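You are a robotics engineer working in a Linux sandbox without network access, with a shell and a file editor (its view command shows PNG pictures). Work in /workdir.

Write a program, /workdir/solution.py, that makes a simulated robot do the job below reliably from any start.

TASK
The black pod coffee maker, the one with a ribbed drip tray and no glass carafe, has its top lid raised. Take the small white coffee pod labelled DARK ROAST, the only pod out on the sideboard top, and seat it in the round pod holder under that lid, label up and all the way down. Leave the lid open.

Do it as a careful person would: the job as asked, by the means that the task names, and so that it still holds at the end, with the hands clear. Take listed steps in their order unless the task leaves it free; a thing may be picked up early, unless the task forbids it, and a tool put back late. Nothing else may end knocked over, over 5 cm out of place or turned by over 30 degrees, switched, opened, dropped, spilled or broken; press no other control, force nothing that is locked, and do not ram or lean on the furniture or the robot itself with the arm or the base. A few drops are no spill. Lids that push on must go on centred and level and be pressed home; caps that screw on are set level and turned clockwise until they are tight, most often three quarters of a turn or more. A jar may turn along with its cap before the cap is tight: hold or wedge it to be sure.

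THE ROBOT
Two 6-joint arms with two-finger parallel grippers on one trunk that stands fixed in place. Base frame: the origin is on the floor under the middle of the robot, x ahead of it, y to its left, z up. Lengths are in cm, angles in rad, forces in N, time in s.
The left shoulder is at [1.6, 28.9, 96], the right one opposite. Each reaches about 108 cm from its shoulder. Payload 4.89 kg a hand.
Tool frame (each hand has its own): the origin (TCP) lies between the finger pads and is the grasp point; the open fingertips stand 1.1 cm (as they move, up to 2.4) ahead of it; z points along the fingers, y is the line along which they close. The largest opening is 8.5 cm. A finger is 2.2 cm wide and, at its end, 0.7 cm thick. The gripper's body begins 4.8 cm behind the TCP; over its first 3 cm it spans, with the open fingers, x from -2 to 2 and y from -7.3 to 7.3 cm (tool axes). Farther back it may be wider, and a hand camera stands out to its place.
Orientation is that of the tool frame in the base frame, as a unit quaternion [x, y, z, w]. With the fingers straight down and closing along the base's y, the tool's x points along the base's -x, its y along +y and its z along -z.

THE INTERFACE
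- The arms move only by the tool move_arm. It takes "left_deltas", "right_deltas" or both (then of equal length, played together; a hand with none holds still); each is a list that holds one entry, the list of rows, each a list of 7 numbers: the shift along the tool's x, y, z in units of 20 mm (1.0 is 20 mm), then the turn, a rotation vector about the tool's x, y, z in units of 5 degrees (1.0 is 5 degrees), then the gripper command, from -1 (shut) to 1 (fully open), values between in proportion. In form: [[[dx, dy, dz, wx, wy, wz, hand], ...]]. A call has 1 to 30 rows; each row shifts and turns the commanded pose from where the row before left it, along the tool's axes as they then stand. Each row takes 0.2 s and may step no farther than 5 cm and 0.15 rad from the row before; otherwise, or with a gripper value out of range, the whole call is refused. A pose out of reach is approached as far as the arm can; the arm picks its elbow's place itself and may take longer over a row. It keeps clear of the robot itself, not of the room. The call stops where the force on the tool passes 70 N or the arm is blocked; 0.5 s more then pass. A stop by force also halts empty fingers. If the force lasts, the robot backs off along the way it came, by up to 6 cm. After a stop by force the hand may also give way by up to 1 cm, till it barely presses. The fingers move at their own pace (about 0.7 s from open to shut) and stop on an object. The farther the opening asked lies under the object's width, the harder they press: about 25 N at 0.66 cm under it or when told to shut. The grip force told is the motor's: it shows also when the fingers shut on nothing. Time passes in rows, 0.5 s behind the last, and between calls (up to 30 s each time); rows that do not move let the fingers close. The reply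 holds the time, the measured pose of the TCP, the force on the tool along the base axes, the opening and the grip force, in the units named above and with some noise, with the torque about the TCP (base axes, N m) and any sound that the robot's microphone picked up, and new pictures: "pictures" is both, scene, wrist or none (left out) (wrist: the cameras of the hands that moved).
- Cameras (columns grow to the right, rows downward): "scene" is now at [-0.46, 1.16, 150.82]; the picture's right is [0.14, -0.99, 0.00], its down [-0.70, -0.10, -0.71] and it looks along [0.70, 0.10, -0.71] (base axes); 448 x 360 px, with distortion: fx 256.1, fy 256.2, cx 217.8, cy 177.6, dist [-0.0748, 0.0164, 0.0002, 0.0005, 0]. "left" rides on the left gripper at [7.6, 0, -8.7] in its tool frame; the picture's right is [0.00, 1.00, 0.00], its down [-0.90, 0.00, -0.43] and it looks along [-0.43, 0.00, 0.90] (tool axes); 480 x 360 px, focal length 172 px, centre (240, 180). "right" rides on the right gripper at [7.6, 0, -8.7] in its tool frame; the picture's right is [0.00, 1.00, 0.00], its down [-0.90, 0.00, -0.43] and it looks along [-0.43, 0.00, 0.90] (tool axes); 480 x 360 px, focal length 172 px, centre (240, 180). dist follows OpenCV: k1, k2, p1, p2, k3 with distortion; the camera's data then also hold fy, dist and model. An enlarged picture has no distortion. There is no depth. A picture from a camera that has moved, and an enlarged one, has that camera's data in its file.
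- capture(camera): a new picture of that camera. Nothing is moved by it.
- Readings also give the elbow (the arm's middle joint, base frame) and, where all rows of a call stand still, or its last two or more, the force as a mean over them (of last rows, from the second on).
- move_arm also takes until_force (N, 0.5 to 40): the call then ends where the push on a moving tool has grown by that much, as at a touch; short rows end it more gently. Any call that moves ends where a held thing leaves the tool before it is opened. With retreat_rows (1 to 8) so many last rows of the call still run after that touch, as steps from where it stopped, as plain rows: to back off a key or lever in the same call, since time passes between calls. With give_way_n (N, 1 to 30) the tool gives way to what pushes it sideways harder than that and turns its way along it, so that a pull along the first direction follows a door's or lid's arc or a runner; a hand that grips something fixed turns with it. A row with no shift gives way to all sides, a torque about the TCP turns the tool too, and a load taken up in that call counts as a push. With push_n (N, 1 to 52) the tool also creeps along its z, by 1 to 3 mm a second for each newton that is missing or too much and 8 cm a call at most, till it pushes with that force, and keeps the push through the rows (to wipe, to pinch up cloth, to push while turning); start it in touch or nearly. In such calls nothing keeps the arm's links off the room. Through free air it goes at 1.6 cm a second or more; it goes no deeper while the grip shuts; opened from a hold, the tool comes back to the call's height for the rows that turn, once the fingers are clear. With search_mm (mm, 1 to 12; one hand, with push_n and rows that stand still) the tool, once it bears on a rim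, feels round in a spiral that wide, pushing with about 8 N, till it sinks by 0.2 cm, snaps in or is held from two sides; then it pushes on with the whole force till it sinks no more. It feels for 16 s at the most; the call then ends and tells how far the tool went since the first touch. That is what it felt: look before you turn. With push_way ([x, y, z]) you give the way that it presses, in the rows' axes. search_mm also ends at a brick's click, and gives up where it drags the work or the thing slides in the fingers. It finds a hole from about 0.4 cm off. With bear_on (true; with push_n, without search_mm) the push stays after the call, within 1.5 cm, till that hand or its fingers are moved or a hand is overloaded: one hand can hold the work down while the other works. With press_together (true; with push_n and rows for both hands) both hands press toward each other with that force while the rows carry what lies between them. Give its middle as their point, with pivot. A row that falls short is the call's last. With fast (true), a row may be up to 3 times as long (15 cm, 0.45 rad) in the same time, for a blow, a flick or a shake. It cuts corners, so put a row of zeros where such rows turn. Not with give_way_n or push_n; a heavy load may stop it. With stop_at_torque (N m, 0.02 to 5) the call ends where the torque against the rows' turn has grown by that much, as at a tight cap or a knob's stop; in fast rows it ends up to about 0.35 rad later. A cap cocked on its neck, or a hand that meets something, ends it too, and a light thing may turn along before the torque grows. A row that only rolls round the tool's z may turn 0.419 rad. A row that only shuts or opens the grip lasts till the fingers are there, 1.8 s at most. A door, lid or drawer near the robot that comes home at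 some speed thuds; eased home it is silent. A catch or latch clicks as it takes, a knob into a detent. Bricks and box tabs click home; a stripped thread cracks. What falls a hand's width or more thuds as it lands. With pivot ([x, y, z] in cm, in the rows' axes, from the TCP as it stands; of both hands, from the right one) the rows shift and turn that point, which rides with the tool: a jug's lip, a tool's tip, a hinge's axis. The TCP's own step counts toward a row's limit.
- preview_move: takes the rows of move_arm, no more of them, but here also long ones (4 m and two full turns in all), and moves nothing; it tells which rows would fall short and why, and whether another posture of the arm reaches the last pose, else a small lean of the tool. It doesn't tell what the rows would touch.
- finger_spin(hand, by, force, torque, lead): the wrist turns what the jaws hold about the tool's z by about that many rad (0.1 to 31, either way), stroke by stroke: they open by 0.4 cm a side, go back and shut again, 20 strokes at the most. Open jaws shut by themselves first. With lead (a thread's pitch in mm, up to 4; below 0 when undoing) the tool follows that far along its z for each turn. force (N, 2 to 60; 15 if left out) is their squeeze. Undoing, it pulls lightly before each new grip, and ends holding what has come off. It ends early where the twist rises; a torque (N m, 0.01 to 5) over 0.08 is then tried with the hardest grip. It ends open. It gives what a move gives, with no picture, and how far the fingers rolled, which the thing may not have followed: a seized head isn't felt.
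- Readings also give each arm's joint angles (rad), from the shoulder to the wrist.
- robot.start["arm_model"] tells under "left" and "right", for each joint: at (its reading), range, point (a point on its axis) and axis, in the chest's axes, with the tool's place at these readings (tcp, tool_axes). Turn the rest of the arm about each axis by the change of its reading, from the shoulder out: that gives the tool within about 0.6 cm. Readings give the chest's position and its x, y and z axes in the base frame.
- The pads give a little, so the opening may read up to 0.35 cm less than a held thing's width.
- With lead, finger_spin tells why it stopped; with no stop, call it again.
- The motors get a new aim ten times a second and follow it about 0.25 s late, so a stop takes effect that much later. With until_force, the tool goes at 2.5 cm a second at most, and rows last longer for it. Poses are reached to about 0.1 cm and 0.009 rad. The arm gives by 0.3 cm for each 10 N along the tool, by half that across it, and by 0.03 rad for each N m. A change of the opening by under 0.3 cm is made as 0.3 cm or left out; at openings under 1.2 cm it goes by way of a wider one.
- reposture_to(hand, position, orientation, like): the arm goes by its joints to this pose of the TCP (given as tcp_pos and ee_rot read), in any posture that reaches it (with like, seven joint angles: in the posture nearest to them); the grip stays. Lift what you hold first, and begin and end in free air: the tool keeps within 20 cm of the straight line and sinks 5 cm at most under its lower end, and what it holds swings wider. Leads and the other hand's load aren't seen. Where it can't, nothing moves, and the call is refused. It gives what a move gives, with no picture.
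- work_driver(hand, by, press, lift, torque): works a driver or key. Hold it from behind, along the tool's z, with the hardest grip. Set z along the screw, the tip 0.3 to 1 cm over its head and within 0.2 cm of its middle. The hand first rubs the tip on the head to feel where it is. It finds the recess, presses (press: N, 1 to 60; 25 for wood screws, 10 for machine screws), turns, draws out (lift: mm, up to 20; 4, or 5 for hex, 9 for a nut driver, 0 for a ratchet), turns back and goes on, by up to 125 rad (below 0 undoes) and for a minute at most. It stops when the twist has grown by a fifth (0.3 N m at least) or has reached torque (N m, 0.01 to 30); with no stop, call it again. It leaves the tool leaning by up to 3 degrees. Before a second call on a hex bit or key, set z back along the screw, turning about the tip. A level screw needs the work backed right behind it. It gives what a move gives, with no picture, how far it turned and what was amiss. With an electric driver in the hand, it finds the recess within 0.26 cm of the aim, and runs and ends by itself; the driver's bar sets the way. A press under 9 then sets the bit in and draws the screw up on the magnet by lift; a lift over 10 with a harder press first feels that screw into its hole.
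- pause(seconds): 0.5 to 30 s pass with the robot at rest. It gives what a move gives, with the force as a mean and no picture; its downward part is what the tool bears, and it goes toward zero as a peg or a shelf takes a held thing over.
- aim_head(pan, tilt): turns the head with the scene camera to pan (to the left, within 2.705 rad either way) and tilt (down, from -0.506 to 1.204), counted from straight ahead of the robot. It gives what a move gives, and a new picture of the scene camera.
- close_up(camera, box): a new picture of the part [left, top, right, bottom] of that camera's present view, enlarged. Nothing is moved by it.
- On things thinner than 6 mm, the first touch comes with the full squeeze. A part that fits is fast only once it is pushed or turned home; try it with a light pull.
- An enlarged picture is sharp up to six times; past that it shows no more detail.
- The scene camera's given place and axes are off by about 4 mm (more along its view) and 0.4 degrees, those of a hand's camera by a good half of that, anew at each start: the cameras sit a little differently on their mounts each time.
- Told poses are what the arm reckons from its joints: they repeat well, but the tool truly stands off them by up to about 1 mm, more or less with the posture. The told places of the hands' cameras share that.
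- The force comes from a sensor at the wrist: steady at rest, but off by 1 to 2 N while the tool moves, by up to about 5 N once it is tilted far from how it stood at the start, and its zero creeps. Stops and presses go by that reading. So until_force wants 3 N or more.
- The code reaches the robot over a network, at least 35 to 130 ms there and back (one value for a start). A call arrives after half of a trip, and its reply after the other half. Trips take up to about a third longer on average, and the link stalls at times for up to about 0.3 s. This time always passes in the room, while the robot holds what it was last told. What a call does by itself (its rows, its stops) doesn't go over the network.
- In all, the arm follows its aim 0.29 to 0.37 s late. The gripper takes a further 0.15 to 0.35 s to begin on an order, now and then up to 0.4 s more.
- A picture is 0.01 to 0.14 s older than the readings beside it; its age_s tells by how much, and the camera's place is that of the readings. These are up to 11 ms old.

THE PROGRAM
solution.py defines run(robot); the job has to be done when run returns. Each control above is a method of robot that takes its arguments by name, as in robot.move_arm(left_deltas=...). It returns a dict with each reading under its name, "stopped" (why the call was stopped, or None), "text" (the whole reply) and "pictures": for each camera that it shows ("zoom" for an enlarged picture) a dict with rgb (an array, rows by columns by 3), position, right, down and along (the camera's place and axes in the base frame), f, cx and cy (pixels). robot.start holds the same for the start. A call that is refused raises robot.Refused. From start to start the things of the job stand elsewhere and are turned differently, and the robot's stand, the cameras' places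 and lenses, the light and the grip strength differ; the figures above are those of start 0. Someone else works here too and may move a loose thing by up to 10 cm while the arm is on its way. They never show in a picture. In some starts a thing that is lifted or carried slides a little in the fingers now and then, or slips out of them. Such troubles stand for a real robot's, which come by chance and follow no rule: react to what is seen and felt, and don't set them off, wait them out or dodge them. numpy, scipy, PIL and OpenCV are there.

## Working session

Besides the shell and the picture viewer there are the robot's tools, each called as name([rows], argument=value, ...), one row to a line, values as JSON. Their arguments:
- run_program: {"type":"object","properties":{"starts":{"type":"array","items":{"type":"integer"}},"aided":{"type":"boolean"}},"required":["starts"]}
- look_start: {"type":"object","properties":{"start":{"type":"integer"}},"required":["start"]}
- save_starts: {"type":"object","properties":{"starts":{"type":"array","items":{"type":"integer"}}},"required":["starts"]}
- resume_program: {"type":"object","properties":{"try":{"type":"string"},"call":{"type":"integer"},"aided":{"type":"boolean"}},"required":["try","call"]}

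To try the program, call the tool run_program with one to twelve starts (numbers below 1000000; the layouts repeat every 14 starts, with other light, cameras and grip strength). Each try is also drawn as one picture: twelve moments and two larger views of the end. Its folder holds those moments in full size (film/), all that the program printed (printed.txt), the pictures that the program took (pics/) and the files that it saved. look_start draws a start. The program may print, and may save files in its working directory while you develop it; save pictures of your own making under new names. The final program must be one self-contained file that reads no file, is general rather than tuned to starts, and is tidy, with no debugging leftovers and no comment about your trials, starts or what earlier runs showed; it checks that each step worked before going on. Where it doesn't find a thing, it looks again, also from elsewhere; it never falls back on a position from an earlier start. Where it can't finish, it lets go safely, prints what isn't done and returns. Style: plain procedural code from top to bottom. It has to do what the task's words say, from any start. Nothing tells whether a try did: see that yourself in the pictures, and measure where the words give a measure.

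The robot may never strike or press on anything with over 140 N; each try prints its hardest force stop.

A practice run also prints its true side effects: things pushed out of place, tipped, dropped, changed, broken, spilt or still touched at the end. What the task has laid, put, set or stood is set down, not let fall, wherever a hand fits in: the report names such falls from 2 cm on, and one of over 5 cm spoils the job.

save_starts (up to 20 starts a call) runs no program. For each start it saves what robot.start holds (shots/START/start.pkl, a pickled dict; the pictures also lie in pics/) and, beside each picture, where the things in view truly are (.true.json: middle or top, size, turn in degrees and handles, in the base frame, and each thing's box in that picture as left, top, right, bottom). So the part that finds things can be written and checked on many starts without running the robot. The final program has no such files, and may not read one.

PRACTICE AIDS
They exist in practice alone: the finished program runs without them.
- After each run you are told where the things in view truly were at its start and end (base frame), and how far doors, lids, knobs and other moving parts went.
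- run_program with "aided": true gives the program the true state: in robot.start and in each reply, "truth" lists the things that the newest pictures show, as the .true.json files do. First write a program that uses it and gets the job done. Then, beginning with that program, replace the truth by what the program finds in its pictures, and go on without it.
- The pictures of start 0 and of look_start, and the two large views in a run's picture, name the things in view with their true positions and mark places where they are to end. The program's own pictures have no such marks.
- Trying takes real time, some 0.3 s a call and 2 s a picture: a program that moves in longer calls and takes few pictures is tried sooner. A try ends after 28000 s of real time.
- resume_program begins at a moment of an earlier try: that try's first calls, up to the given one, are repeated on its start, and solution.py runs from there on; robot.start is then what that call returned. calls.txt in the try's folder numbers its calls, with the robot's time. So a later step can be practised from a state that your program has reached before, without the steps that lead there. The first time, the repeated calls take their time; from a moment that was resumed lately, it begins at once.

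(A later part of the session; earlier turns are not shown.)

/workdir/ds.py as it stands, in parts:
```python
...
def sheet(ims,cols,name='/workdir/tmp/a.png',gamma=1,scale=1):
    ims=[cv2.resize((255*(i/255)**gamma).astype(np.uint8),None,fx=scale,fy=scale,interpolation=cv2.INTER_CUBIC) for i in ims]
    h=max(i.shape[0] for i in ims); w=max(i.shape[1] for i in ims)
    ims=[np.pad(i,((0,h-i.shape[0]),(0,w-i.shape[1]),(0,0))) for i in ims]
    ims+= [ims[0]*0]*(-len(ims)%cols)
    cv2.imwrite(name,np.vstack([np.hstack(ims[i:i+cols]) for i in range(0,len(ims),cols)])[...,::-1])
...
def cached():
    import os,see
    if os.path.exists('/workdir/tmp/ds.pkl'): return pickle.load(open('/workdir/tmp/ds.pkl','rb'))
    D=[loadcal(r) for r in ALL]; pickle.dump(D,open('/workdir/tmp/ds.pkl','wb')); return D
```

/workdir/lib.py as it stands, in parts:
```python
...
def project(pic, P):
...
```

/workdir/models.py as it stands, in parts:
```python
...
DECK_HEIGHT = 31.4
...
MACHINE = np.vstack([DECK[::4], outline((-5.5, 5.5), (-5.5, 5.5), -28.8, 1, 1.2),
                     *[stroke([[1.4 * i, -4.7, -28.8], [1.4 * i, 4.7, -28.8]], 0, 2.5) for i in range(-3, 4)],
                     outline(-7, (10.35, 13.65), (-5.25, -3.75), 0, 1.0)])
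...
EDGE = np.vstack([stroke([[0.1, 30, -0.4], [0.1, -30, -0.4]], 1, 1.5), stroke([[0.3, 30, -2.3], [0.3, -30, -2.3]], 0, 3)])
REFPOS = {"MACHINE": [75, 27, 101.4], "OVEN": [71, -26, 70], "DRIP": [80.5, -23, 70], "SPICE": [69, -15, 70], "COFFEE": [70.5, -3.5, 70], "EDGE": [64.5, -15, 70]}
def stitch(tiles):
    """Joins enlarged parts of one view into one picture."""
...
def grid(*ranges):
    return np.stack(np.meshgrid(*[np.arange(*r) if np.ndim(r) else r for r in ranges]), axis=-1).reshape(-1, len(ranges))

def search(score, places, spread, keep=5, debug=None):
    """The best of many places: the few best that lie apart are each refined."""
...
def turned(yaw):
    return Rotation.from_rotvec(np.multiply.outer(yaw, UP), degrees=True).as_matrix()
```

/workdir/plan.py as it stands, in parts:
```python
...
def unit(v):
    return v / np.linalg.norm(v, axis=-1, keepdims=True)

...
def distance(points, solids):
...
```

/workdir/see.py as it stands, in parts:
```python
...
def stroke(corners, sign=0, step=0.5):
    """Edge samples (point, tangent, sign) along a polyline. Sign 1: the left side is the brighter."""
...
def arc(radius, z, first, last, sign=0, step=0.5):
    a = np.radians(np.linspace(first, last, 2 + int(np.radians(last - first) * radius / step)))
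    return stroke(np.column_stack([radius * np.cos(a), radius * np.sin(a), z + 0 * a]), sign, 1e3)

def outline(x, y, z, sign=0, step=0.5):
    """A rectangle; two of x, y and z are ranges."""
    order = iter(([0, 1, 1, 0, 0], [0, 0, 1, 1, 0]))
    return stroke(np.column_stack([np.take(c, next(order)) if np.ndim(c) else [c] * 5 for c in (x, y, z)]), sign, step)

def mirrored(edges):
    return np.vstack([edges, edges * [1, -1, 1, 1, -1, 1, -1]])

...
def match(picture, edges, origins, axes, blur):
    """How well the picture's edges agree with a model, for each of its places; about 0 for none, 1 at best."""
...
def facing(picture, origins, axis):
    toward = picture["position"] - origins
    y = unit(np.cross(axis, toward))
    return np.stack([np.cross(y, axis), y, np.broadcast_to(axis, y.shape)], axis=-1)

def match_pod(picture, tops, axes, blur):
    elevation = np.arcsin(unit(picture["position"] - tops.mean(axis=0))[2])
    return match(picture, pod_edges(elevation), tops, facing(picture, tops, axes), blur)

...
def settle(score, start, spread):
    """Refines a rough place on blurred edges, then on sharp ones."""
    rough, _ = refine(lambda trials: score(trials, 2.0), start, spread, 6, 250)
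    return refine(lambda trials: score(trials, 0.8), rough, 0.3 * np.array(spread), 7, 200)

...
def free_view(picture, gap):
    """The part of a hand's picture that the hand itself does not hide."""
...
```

View /workdir/tmp/a.png

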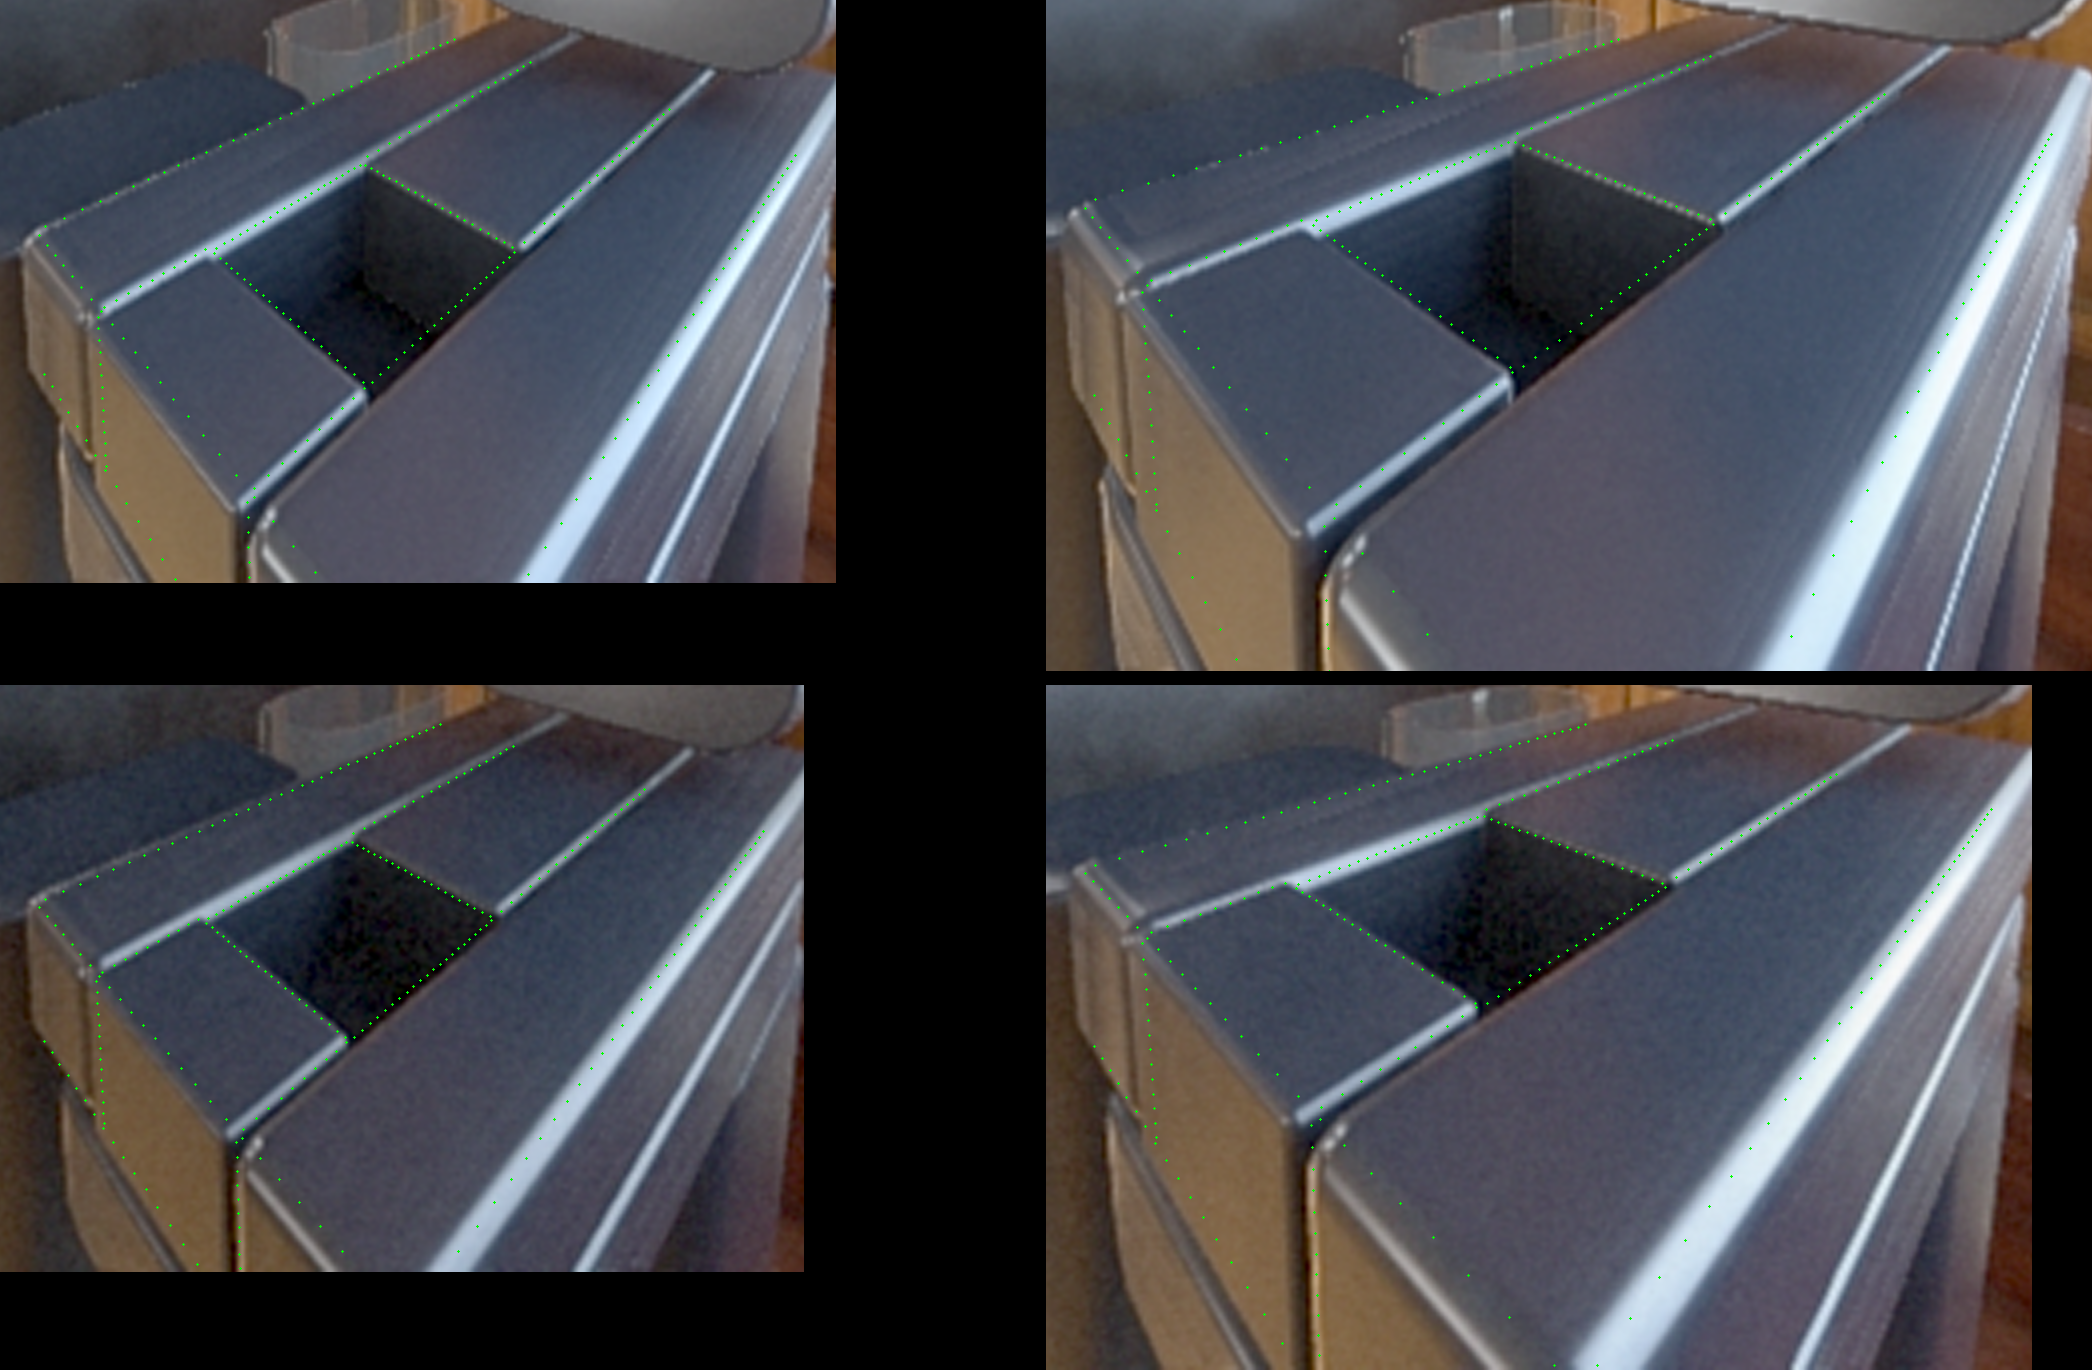

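```bash
cd /workdir && python3 - <<'E'
s=open('models.py').read()
a=s.index("DECK = "); b=s.index("OVEN = ")
s=s[:a]+'''MACHINE = np.vstack([outline((-2.75, 2.75), (-2.75, 2.75), -0.1, -1, 0.8), outline((-5.5, 5.5), (-5.5, 5.5), -28.8, 1, 1.2),
                     mirrored(np.vstack([stroke([[13, 2.75, 0], [-5.7, 2.75, 0], [-5.7, 2.75, -4.1]], 0, 1.8),
                                         stroke([[13, 6.6, -0.1], [-5.6, 6.6, -0.1], [-5.6, 0, -0.1]], 0, 2)])),
                     *[stroke([[1.4 * i, -4.7, -28.8], [1.4 * i, 4.7, -28.8]], 0, 2.5) for i in range(-3, 4)],
                     outline(-7, (10.35, 13.65), (-5.25, -3.75), 0, 1.0)])
DECK = np.vstack([stroke([[2.7, -2.4, -0.2], [2.7, 2.4, -0.2]], -1, 0.15), stroke([[-2.9, 2.4, 0], [-2.9, -2.4, 0]], -1, 0.15),
                  stroke([[2.4, 2.7, -0.35], [-2.4, 2.7, -0.35]], -1, 0.3), stroke([[-2.4, -3.05, 0], [2.4, -3.05, 0]], -1, 0.3),
                  stroke([[13, 3, 0], [-5.4, 3, 0]], 1, 0.6), stroke([[-5, -6.5, -0.1], [13, -6.5, -0.1]], -1, 0.8),
                  stroke([[3, -2.75, 0], [13, -2.75, 0]]), stroke([[-3, -2.75, 0], [-5.4, -2.75, 0]], 0, 0.3),
                  stroke([[13, 6.6, -0.1], [-5.8, 6.6, -0.1], [-5.8, -6, -0.1]], 0, 0.8)])
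'''+s[b:]
open('models.py','w').write(s)
E
cat > tmp/all.py <<'E'
import sys,time; sys.path.insert(0,'/workdir')
from ds import *
from models import *
import models,collections
np.set_printoptions(precision=2,suppress=True,linewidth=250,sign=' ',floatmode='fixed')
D=cached(); R=collections.defaultdict(list)
for a in D:
    t0=time.time(); H=a[0]['H']; sh=H-[75,27,101.4]; dbg=[]
    P=stitch(a[1:4])
    m,q=search(lambda t,b:match(P,MACHINE,t,np.eye(3),b),grid((50,100,.7),(-40,60,.7),(85,120,4)),[.8,.6,.8],debug=dbg)
    m4,q=settle(lambda t,b:match(P,MACHINE,t[:,:3],turned(t[:,3]),b),[*m,0],[.5,.3,.5,3])
    R['scene'].append([*(m4-[*H,0]),q,dbg[-1]])
    V=[dict(p,free=free_view(p,8.5)) for p in a[4:6]]
    def sc(V): return lambda t,b:np.mean([match(p,DECK,t[:,:3],turned(t[:,3]),b) for p in V],0)
    h1,q1=search(sc(V[:1]),m4+grid((-2.5,2.6,.25),(-2.5,2.6,.25),(-2,2.1,.5),0),[.2,.2,.3,1],3,dbg)
    h,q=settle(sc(V),h1,[.3,.3,.3,1]); R['hand1'].append([*(h1-[*H,0]),q1,dbg[-1]]); R['hand'].append([*(h-[*H,0]),q])
    for p in a:
        if p['tag']=='hover':
            p['free']=free_view(p,5); hh,q=settle(sc([p]),h,[.3,.3,0,0]); R['hover'].append([*(hh-[*H,0]),q])
    P['position']=P['position']+h[:3]-m4[:3]; z=h[2]-DECK_HEIGHT; ax=turned(h[3])
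    G=grid((h[0]-30,h[0]+25,.4),(-85,60,.4),z); out={}
    top=np.array(a[0]['pod']['centre'])+2.2*UP
    t,q=search(lambda t,b:match_pod(P,t,UP,b),G+4.4*UP,[.3,.3,0],debug=dbg); R['pod'].append([*(t-top),q,dbg[-1]])
    O=[dict(p,free=free_view(p,8.5)) for p in a[6:8]]; new='020' in a[0]['name']
    t,q=settle(lambda t,b:np.mean([match_pod(p,t,UP,b) for p in O],0),t,[.6,.6,.4]); R['pod hand',new].append([*(t-top),q])
    for k in('OVEN','DRIP','SPICE','COFFEE','EDGE'):
        e=getattr(models,k); rnd=k in('SPICE','COFFEE')
        f=lambda V:lambda t,b:np.mean([match(p,e,t,facing(p,t,UP) if rnd else ax,b) for p in V],0)
        t,q=search(f([P]),G if k!='EDGE' else grid((h[0]-30,h[0]-5,.2),sh[1]-15,z),[.3,.3*(k!='EDGE'),0],debug=dbg)
        R[k].append([*(t-sh-REFPOS[k]),q,dbg[-1]])
        t,q=settle(f(O),t,[.4,.4*(k!='EDGE'),0]); R[k+' hand',new].append([*(t-sh-REFPOS[k]),q])
    del a[:]
for k,v in R.items():
    v=np.array(v); print(f'{str(k):22s}',len(v),'mean',v.mean(0),'sd',v.std(0),'min',v.min(0),'max',v.max(0))
E
time python3 tmp/all.py
```

```text
scene                  17 mean [ 0.21  0.27 -0.19  0.26  0.63  0.47] sd [ 0.56  0.54  0.38  0.38  0.03  0.02] min [-0.95 -0.48 -0.84 -0.14  0.57  0.44] max [ 1.19  1.38  0.55  1.15  0.69  0.50]
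hand1                  17 mean [-0.06  0.01  0.06  0.08  0.78  0.43] sd [ 0.07  0.09  0.09  0.22  0.02  0.05] min [-0.18 -0.14 -0.08 -0.29  0.73  0.36] max [ 0.13  0.21  0.27  0.45  0.80  0.54]
hand                   17 mean [ 0.01  0.03 -0.04  0.28  0.75] sd [ 0.06  0.08  0.07  0.25  0.02] min [-0.10 -0.10 -0.16 -0.12  0.72] max [ 0.13  0.24  0.12  0.73  0.78]
hover                  13 mean [-0.01 -0.07 -0.05  0.28  0.58] sd [ 0.09  0.07  0.08  0.25  0.03] min [-0.15 -0.20 -0.16 -0.12  0.52] max [ 0.12  0.08  0.12  0.73  0.62]
pod                    17 mean [ 0.36 -0.20 -0.04  0.64  0.36] sd [ 0.31  0.15  0.07  0.04  0.01] min [-0.16 -0.52 -0.16  0.58  0.33] max [ 1.17  0.13  0.12  0.72  0.39]
('pod hand', False)    14 mean [-0.10  0.00  0.21  0.54] sd [ 0.11  0.10  0.17  0.02] min [-0.35 -0.20 -0.07  0.49] max [ 0.04  0.17  0.50  0.56]
OVEN                   17 mean [ 0.20 -0.17 -0.04  0.66  0.37] sd [ 0.39  0.15  0.07  0.02  0.04] min [-0.26 -0.39 -0.16  0.59  0.26] max [ 1.37  0.22  0.12  0.69  0.44]
('OVEN hand', False)   14 mean [-0.15  0.01 -0.04  0.35] sd [ 0.15  0.20  0.08  0.02] min [-0.44 -0.34 -0.16  0.32] max [ 0.12  0.39  0.12  0.39]
DRIP                   17 mean [ 0.39 -0.17 -0.04  0.67  0.33] sd [ 0.27  0.15  0.07  0.03  0.02] min [ 0.00 -0.35 -0.16  0.62  0.30] max [ 0.98  0.22  0.12  0.70  0.37]
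('DRIP hand', False)   14 mean [-0.15 -0.03 -0.04  0.27] sd [ 0.19  0.12  0.08  0.06] min [-0.55 -0.26 -0.16  0.16] max [ 0.17  0.17  0.12  0.33]
SPICE                  17 mean [ 0.24 -0.13 -0.04  0.91  0.52] sd [ 0.24  0.13  0.07  0.01  0.04] min [-0.07 -0.30 -0.16  0.91  0.47] max [ 0.89  0.20  0.12  0.93  0.59]
('SPICE hand', False)  14 mean [-0.05  0.00 -0.04  0.84] sd [ 0.09  0.11  0.08  0.03] min [-0.18 -0.24 -0.16  0.79] max [ 0.08  0.16  0.12  0.89]
COFFEE                 17 mean [ 0.22 -0.12 -0.04  0.74  0.36] sd [ 0.20  0.12  0.07  0.01  0.04] min [-0.04 -0.26 -0.16  0.71  0.29] max [ 0.72  0.23  0.12  0.77  0.41]
('COFFEE hand', False) 14 mean [-0.04 -0.08 -0.04  0.57] sd [ 0.13  0.14  0.08  0.08] min [-0.27 -0.35 -0.16  0.37] max [ 0.20  0.13  0.12  0.66]
EDGE                   17 mean [ 0.28  0.00 -0.04  0.43  0.20] sd [ 0.31  0.00  0.07  0.04  0.09] min [-0.08  0.00 -0.16  0.34  0.08] max [ 1.24  0.00  0.12  0.51  0.37]
('EDGE hand', False)   14 mean [ 0.00  0.00 -0.04  0.22] sd [ 0.28  0.00  0.08  0.03] min [-0.39  0.00 -0.16  0.18] max [ 0.57  0.00  0.12  0.30]
('pod hand', True)     3 mean [ 0.13  0.05  0.01  0.63] sd [ 0.06  0.01  0.02  0.05] min [ 0.08  0.04 -0.01  0.58] max [ 0.22  0.06  0.04  0.71]
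('OVEN hand', True)    3 mean [ 0.02 -0.04 -0.04  0.39] sd [ 0.09  0.13  0.02  0.03] min [-0.09 -0.18 -0.06  0.35] max [ 0.13  0.13 -0.01  0.43]
('DRIP hand', True)    3 mean [-0.20 -0.04 -0.04  0.44] sd [ 0.11  0.05  0.02  0.03] min [-0.31 -0.10 -0.06  0.41] max [-0.05  0.01 -0.01  0.49]
('SPICE hand', True)   3 mean [ 0.10  0.06 -0.04  0.81] sd [ 0.08  0.00  0.02  0.02] min [-0.00  0.05 -0.06  0.80] max [ 0.20  0.06 -0.01  0.83]
('COFFEE hand', True)  3 mean [ 0.14  0.03 -0.04  0.67] sd [ 0.03  0.03  0.02  0.03] min [ 0.10 -0.01 -0.06  0.62] max [ 0.18  0.07 -0.01  0.70]
('EDGE hand', True)    3 mean [ 0.13  0.00 -0.04  0.37] sd [ 0.12  0.00  0.02  0.02] min [ 0.01  0.00 -0.06  0.34] max [ 0.30  0.00 -0.01  0.40]
real	0m27.591s
user	0m29.955s
sys	0m0.572s
```

```bash
cd /workdir && cat > tmp/t3.py <<'E'
import sys,time; sys.path.insert(0,'/workdir')
from ds import *
from models import *
import models,collections
np.set_printoptions(precision=2,suppress=True,linewidth=250,sign=' ',floatmode='fixed')
D=cached(); R=collections.defaultdict(list)
def tipped(t): return unit(np.column_stack([t,np.ones(len(t))]))
for a in D:
    H=a[0]['H']; sh=H-[75,27,101.4]; dbg=[]; S=[(c+sh,x,h) for c,x,h in REF]
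    P=stitch(a[1:4])
    m4,q=settle(lambda t,b:match(P,MACHINE,t[:,:3],turned(t[:,3]),b),[*H,0],[.8,.8,.8,3]); ax=turned(m4[3]); z=m4[2]-31.4
    t,q=search(lambda t,b:match(P,EDGE,t,ax,b),m4[:3]+grid((-35,-8,.2),(-50,10,10),-31.4)@ax.T,[.3,0,0],debug=dbg)
    R['edge'].append([*((t-m4[:3])@ax)[:2],q,dbg[-1]])
    for p in a[6:]:
        top=np.array(p['pod']['centre'])+2.2*UP; p['free']=free_view(p,p['gap'])
        if p['tag'] in('over','near6','near3','near0'):
            G=top+grid((-11.1,11,.25),(-11.1,11,.25),0); G=G[distance(G,S)>1.5]
            t,q=search(lambda t,b:match_pod(p,t,UP,b),G,[.2,.2,0],debug=dbg)
            ok=np.linalg.norm(t-top)<1.5
            R[p['tag'],bool(ok and q>.45)].append([*(t-top)[:2],q,dbg[-1]])
        if p['tag'] in('hover','seated'):
            if p['tag']=='hover':
                guess=top+[.07,.07,.7]
                f=lambda t,b:match_pod(p,t[:,:3],tipped(t[:,3:]),b)-0.1*np.sum((t[:,:2]-guess[:2])**2,axis=1)-np.sum(t[:,3:]**2,axis=1)
                G=np.r_[guess,0,0]+grid((-.6,.7,.2),(-.6,.7,.2),(-2.4,.5,.15),0,0)
                t,q=search(f,G,[.15,.15,.15,.05,.05],1)
            else:
                f=lambda t,b:match(p,np.vstack([arc(2.17, 0, 0, 360, 1, 0.3), arc(1.9, 0, 0, 360, -1, 0.3),arc(2.43,0,-70,70,-1,.3)]),t[:,:3],facing(p,t[:,:3],tipped(t[:,3:])),b)
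                G=np.r_[H,0,0]+grid((-1.5,1.6,.2),(-1.5,1.6,.2),(0,3,.2),0,0)
                t,q=search(f,G,[.15,.15,.15,.05,.05],3)
            R[p['tag']].append([*(t[:3]-top),*np.degrees(t[3:]),q,p['pod']['tilt']])
        for k in (2.0,0.8,'free'): p.pop(k,None)
    p=a[5]; p['free']=free_view(p,8.5)
    f=lambda t,b:match(p,np.vstack([arc(2.17, 0, 0, 360, 1, 0.3), arc(1.9, 0, 0, 360, -1, 0.3),arc(2.43,0,-70,70,-1,.3)]),t[:,:3],facing(p,t[:,:3],tipped(t[:,3:])),b)
    t,q=search(f,np.r_[H,0,0]+grid((-1.5,1.6,.2),(-1.5,1.6,.2),(0,3,.2),0,0),[.15,.15,.15,.05,.05],3); R['empty'].append([q])
    del a[:]
for k,v in sorted(R.items(),key=str):
    v=np.array(v); print(f'{str(k):18s}',len(v),'mean',v.mean(0),'sd',v.std(0),'min',v.min(0),'max',v.max(0))
E
time python3 tmp/t3.py
```

```text
edge               17 mean [-10.73 -36.47   0.46   0.44] sd [  1.43  10.26   0.04   0.04] min [-16.37 -50.00   0.38   0.37] max [-10.01 -10.00   0.52   0.50]
empty              17 mean [ 0.22] sd [ 0.04] min [ 0.16] max [ 0.26]
hover              13 mean [-0.00  0.18 -0.05 -0.40  2.15  0.73  0.46] sd [ 0.17  0.11  0.10  1.99  1.88  0.03  0.50] min [-0.24 -0.00 -0.20 -3.11 -1.96  0.66  0.00] max [ 0.34  0.40  0.14  3.58  5.04  0.79  1.00]
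seated             26 mean [ 0.03  0.14 -0.05  0.47 -0.44  0.82  0.08] sd [ 0.21  0.16  0.21  1.28  1.09  0.08  0.27] min [-0.70 -0.31 -0.30 -1.24 -4.16  0.63  0.00] max [ 0.31  0.33  0.60  5.08  1.02  0.92  1.00]
('near0', False)   9 mean [-0.38  1.04  0.21  0.14] sd [ 1.89  1.49  0.05  0.02] min [-3.87 -0.02  0.13  0.11] max [ 3.57  4.65  0.29  0.17]
('near0', True)    17 mean [ 0.16  0.04  0.67  0.36] sd [ 0.28  0.09  0.10  0.13] min [-0.27 -0.09  0.51  0.17] max [ 0.67  0.22  0.84  0.53]
('near3', False)   6 mean [ 0.19  0.10  0.24  0.16] sd [ 0.77  3.11  0.09  0.01] min [-0.39 -2.30  0.18  0.14] max [ 1.81  6.79  0.44  0.18]
('near3', True)    20 mean [ 0.12  0.02  0.80  0.36] sd [ 0.19  0.06  0.13  0.19] min [-0.20 -0.11  0.49  0.12] max [ 0.46  0.12  0.91  0.63]
('near6', False)   7 mean [-0.85  0.18  0.26  0.18] sd [ 1.99  2.41  0.10  0.03] min [-5.20 -4.15  0.14  0.14] max [ 1.35  4.41  0.43  0.21]
('near6', True)    29 mean [ 0.08  0.01  0.78  0.28] sd [ 0.22  0.06  0.15  0.15] min [-0.17 -0.14  0.48  0.15] max [ 0.89  0.10  0.93  0.69]
('over', False)    3 mean [ 1.78  3.80  0.53  0.37] sd [ 2.26  5.14  0.12  0.16] min [ 0.04  0.16  0.44  0.23] max [  4.97  11.06   0.70   0.60]
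('over', True)     46 mean [ 0.15  0.01  0.58  0.28] sd [ 0.23  0.13  0.10  0.13] min [-0.19 -0.42  0.45  0.14] max [ 1.17  0.32  0.94  0.70]
real	0m27.046s
user	0m27.280s
sys	0m0.288s
```

```bash
cd /workdir && cat > tmp/t4.py <<'E'
import sys,time; sys.path.insert(0,'/workdir')
from ds import *
from models import *
from lib import project
np.set_printoptions(precision=2,suppress=True,linewidth=250,sign=' ',floatmode='fixed')
D=cached(); ims=[]; prof=[]
for a in D:
    H=a[0]['H']; P=stitch(a[1:4])
    m4,q=settle(lambda t,b:match(P,MACHINE,t[:,:3],turned(t[:,3]),b),[*H,0],[.8,.8,.8,3]); ax=turned(m4[3])
    xs=np.arange(-20,-6,.1); ys=np.arange(-80,10,.2)
    G=m4[:3]+grid((-20,-6,.1),(-80,10,.2),-31.4)@ax.T
    uv=project(P,G).reshape(len(ys),len(xs),2).astype(np.float32)
    im=cv2.remap(P['rgb'],uv[...,0]-.5,uv[...,1]-.5,cv2.INTER_LINEAR).transpose(1,0,2)[::-1,::-1]
    ims.append(im); print(m4[3].round(2),end=' ')
sheet(ims,3,gamma=0.7)
E
python3 tmp/t4.py
```

```text
-0.0 0.01 -0.08 -0.29 -0.16 0.23 0.11 1.1 0.98 0.12 0.03 0.31 -0.35 0.1 1.12 -0.04 0.84 
```

View /workdir/tmp/a.png

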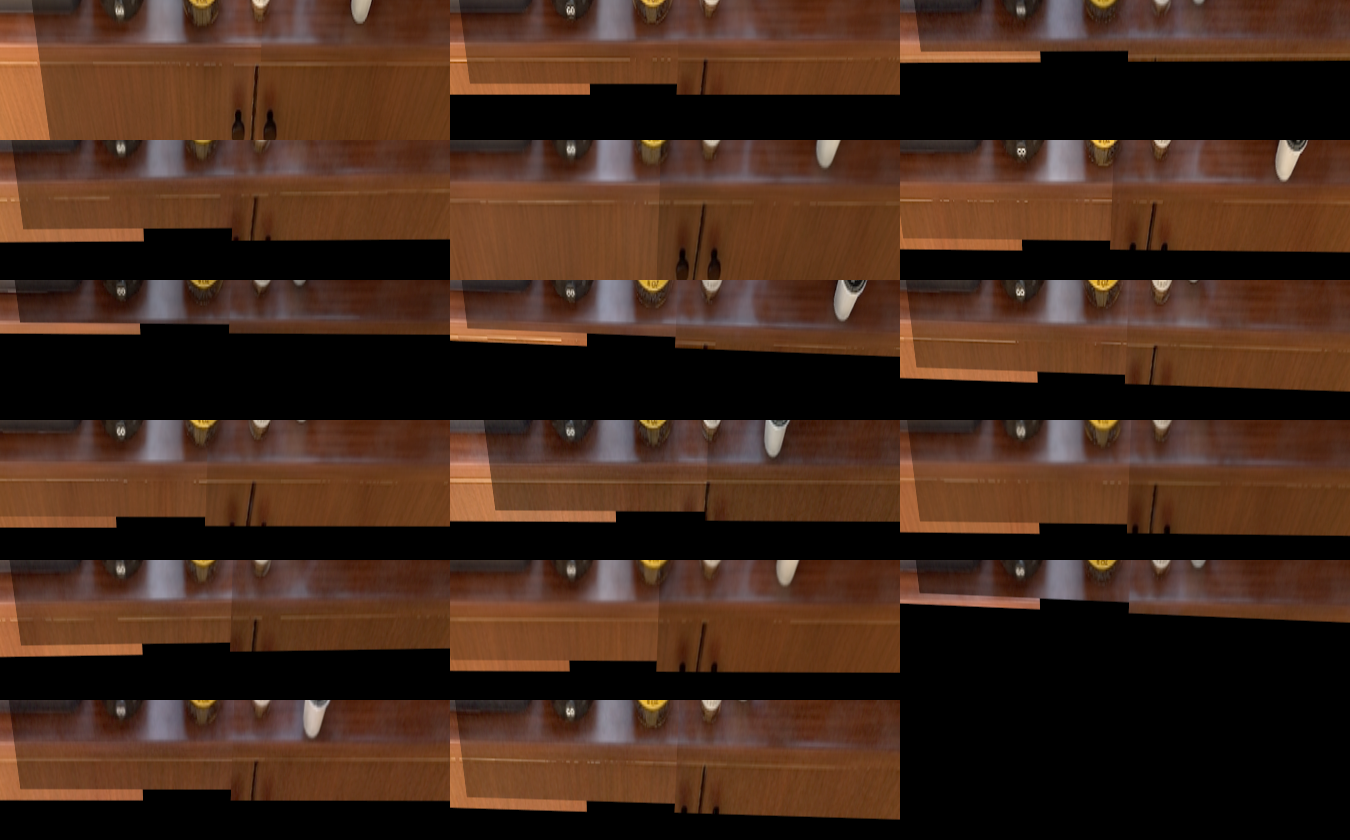

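```bash
cd /workdir && ls && cat plan.py
```

```text
__pycache__
dev.py
ds.py
kin.py
lib.py
models.py
mont.py
pics
plan.py
proto_aided.py
rect.py
runs
see.py
shots
solution.py
start0
t1.py
t2.py
tmp
import numpy as np
from scipy.spatial.transform import Rotation
UP = np.array([0.0, 0.0, 1.0])
SHOULDER = np.array([6.0, -42.0, 96.0])
UPPER_ARM, FOREARM, WRIST_SIDE, WRIST_BACK, HAND_LENGTH = 42.5, 39.2, 12.7, 10.0, 24.2

def unit(v):
    return v / np.linalg.norm(v, axis=-1, keepdims=True)

def tool_axes(heading, lean):
    return Rotation.from_euler("ZY", [heading, 180.0 - lean], degrees=True).as_matrix()

def chain(a, b, n, radius):
    return np.column_stack([np.linspace(a, b, n), np.full(n, radius)])

def hoop(reach, z, n, radius):
    a = np.linspace(0, 2 * np.pi, n, endpoint=False)
    return np.column_stack([reach * np.cos(a), reach * np.sin(a), np.full(n, z), np.full(n, radius)])

def hand_spheres(gap):
    h, tip = gap / 2, 2.4 - 1.3 * (gap / 8.5) ** 2.6
    finger = [chain([x, h + 0.35, tip - 0.3], [x, h + 0.35, tip - 3.5], 6, 0.4) for x in (-0.8, 0, 0.8)]
    finger.append(chain([0, h + 0.65, tip - 1.2], [0, h + 0.65, tip - 4.2], 5, 0.8))
    for x in (-1, 1):
        finger.append(chain([0.7 * x, h + 0.7, tip - 4.9], [0.7 * x, h + 2.4, tip - 5.0], 3, 0.8))
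        finger.append(chain([0.7 * x, h + 2.4, tip - 5.0], [0.7 * x, 5.2 + 0.3 * h, -8.4], 6, 0.85))
        finger.append(chain([1.3 * x, h + 0.7, tip - 4.9], [1.3 * x, 1.3, -8.0], 6, 0.75))
    finger = np.vstack(finger)
    return np.vstack([finger, finger * [1, -1, 1, 1],
                      chain([0, -2.6, -8.6], [0, 2.6, -8.6], 3, 2.2),
                      hoop(4.5, -8.4, 20, 0.7), hoop(3.5, -9.9, 12, 1.7), chain([0, 0, -12.2], [0, 0, -21.0], 4, 5.2),
                      chain([4.5, 0, -12.0], [6.5, 0, -11.0], 2, 0.9),
                      [[x, y, z, 0.8] for x, z in ((8.15, -8.45), (8.7, -9.6), (7.55, -10.15), (7.0, -9.0)) for y in (-0.6, 0.6)]])

def arm_spheres(p, R):
    """p (n,3), R (n,3,3)"""
    z = R[..., 2]
    wrist = p - HAND_LENGTH * z
    d = wrist - SHOULDER
    swing = np.arctan2(d[:, 1], d[:, 0]) - np.arcsin(np.minimum(1, WRIST_SIDE / np.hypot(d[:, 0], d[:, 1])))
    out = np.column_stack([np.cos(swing), np.sin(swing), 0 * swing])
    side = np.cross(UP, out)
    ahead = unit(np.cross(z, side))
    knuckle = wrist - WRIST_BACK * ahead
    cuff = knuckle - WRIST_SIDE * side
    span = np.linalg.norm(cuff - SHOULDER, axis=1)
    bend = np.arccos(np.clip((span ** 2 - UPPER_ARM ** 2 - FOREARM ** 2) / (2 * UPPER_ARM * FOREARM), -1, 1))
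    rise = np.arctan2(cuff[:, 2] - SHOULDER[2], np.sum((cuff - SHOULDER) * out, axis=1))
    rise += np.arctan2(FOREARM * np.sin(bend), UPPER_ARM + FOREARM * np.cos(bend))
    elbow = SHOULDER + UPPER_ARM * (np.cos(rise)[:, None] * out + np.sin(rise)[:, None] * UP)
    pitch = np.pi / 2 - rise + bend + np.arctan2(ahead[:, 2], np.sum(ahead * out, axis=1))
    roll = np.arccos(np.clip(-np.sum(R[..., 0] * ahead, axis=1), -1, 1))
    within = (bend > 0.2) & (bend < 2.65) & (pitch < 4.65) & (roll < 2.9) & (np.abs(np.sum(z * side, axis=1)) < 0.9)
    links = [(wrist + 3 * z, wrist - 3 * z, 3), (wrist, knuckle - 3 * ahead, 5), (knuckle, cuff - 3 * side, 6), (cuff, elbow, 10)]
    return np.concatenate([np.linspace(a, b, n, axis=1) for a, b, n in links], axis=1), within

def distance(points, solids):
    best = np.full(points.shape[:-1], np.inf)
    for centre, axes, half in solids:
        q = np.abs((points - centre) @ axes)
        if len(half) == 2:
            q = np.stack([np.hypot(q[..., 0], q[..., 1]), q[..., 2]], axis=-1)
        q = q - half
        best = np.minimum(best, np.linalg.norm(np.maximum(q, 0), axis=-1) + np.minimum(q.max(axis=-1), 0))
    return best

def clearance(p, R, spheres, solids):
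    hand = p[:, None] + spheres[:, :3] @ R.transpose(0, 2, 1)
    arm, within = arm_spheres(p, R)
    room = np.minimum((distance(hand, solids) - spheres[:, 3]).min(axis=1), distance(arm, solids).min(axis=1) - 5.0)
    return np.where(within, room, -np.inf)

def box(lo, hi):
    lo, hi = np.array(lo, float), np.array(hi, float)
    return (lo + hi) / 2, np.eye(3), (hi - lo) / 2
def cyl(x, y, r, z0, z1):
    return np.array([x, y, (z0 + z1) / 2]), np.eye(3), np.array([r, (z1 - z0) / 2])
REF = [box([64.3, -150, 0], [106, 46, 70]), box([71, -70.5, 70], [104, -26, 101.5]), box([66.5, -58.2, 98.2], [71, -30.2, 99.6]), box([69, -70, 76], [71, -62, 100]),
       box([80.3, -23.2, 70], [100, 6, 110]), box([79.2,-18.2,78.5],[81,-16.8,82.5]), cyl(69, -15, 2.2, 70, 80.1), cyl(70.5, -3.5, 4.5, 70, 88.1), cyl(72, 12, 6, 70, 88.5), box([75,-61,101],[93,-35,105])]
def grip_point(lean):
    a = np.radians(lean)
    return np.stack([-0.9 * np.sin(a), 0 * a, 1.9 - 2.2 * np.cos(a)], axis=-1)

POD_RADIUS, POD_HEIGHT = 2.5, 4.4
SEAT_LEAN = 57.0
def pod_spheres(top, axis):
    a = np.linspace(0, 2 * np.pi, 12, endpoint=False)
    u = unit(np.cross(axis, [0.3, 1.0, 0.1])); ring = np.outer(np.cos(a), u) + np.outer(np.sin(a), np.cross(axis, u))
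    return np.column_stack([np.vstack([top + 2.2 * ring - 0.2 * axis, top + 1.6 * ring - 4.1 * axis]), np.full(24, 0.3)])

def between(a, b, step=1.0):
    turn = Rotation.from_matrix(a[1].T @ b[1]).as_rotvec()
    n = 1 + int(max(np.linalg.norm(b[0] - a[0]) / step, np.linalg.norm(turn) * 32 / step))
    t = np.linspace(0, 1, n + 1)[:, None]
    return a[0] + t * (b[0] - a[0]), a[1] @ Rotation.from_rotvec(t * turn).as_matrix()

def route(start, goal, spheres, solids, margin=1.5):
    def room(a, b, step):
        return clearance(*between(a, b, step), spheres, solids)
    def exits(end):
        here = room(end, end, 1.0)[0]
        shifts = [np.array([-back, 0.0, up]) for back in (0, 4, 9, 16) for up in (0, 3, 7, 12, 20, 28)]
        shifts += [-d * end[1][:, 2] for d in (5, 10, 16)]
        out = []
        for s in shifts:
            via = (end[0] + s, end[1]); c = room(end, via, 0.8)
            if c.min() >= min(here, margin) - 0.15 and np.isfinite(c.min()):
                out.append((via, np.linalg.norm(s), c[-1]))
        return out
    A, B = exits(start), exits(goal)
    pairs = sorted(((a, b) for a in A for b in B), key=lambda ab: ab[0][1] + ab[1][1] + np.linalg.norm(ab[0][0][0] - ab[1][0][0]))
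    for need in (margin, 0.6, 0.2):
        for a, b in pairs:
            if min(a[2], b[2]) >= need and room(a[0], b[0], 4.0).min() >= need and room(a[0], b[0], 1.0).min() >= need:
                return [a[0], b[0], goal]
    return None

def refine(score, start, spread, rounds=6, count=120, seed=0):
    rng = np.random.default_rng(seed)
    mean, spread = np.array(start, float), np.array(spread, float)
    best, best_score = mean, -np.inf
    for _ in range(rounds):
        trials = np.vstack([best, mean + spread * rng.standard_normal((count, len(mean)))])
        scores = score(trials)
        elite = trials[np.argsort(-scores)[:max(4, count // 10)]]
        best, best_score = elite[0], scores.max()
        mean, spread = elite.mean(axis=0), 0.3 * spread + 0.7 * elite.std(axis=0)
    return best, best_score

def grip_poses(top, grips, shallow):
    R = Rotation.from_euler("ZXY", grips[:, :3] * [1, 1, -1] + [0, 0, 180], degrees=True).as_matrix()
    hold = grip_point(grips[:, 2]) + grips[:, 3:] * [1, 0, 0] + [0, 0, shallow]
    return top - 0.1 * UP - np.einsum("nij,nj->ni", R, hold), R

def best_grip(top, low, high, gap, shallow, solids):
    S = hand_spheres(gap)
    low, high = np.array(low, float), np.array(high, float)
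    def room(grips, depths):
        p, R = grip_poses(top, grips, shallow)
        return np.min([clearance(p - d * R[..., 2], R, S, solids) for d in depths], axis=0)
    def merit(grips, depths=(0, 2, 5)):
        grips = np.clip(grips, low, high)
        return np.minimum(room(grips, depths), 1.5) - np.abs(grips) @ [0.002, 0.015, 0, 0.3]
    grips = np.random.default_rng(0).uniform(low, high, (1500 if high[1] else 100, 4))
    tried = [refine(merit, g, (high - low) / 14, 4, 40) for g in grips[np.argsort(-merit(grips, [0]))[:4]]]
    grip = np.clip(max(tried, key=lambda t: t[1])[0], low, high)[None]
    p, R = grip_poses(top, grip, shallow)
    return {"pose": (p[0], R[0]), "gap": gap, "room": room(grip, np.arange(7))[0], "angles": grip[0].round(1)}

def seating_grip(top, solids):
    return best_grip(top, [-45, 0, SEAT_LEAN, 0], [45, 0, SEAT_LEAN, 0], 6.4, 0.0, solids)

def fetching_grip(top, solids):
    return best_grip(top, [-110, -14, 0, -0.5], [80, 14, 50, 0.7], 5.8, 0.6, solids)
```

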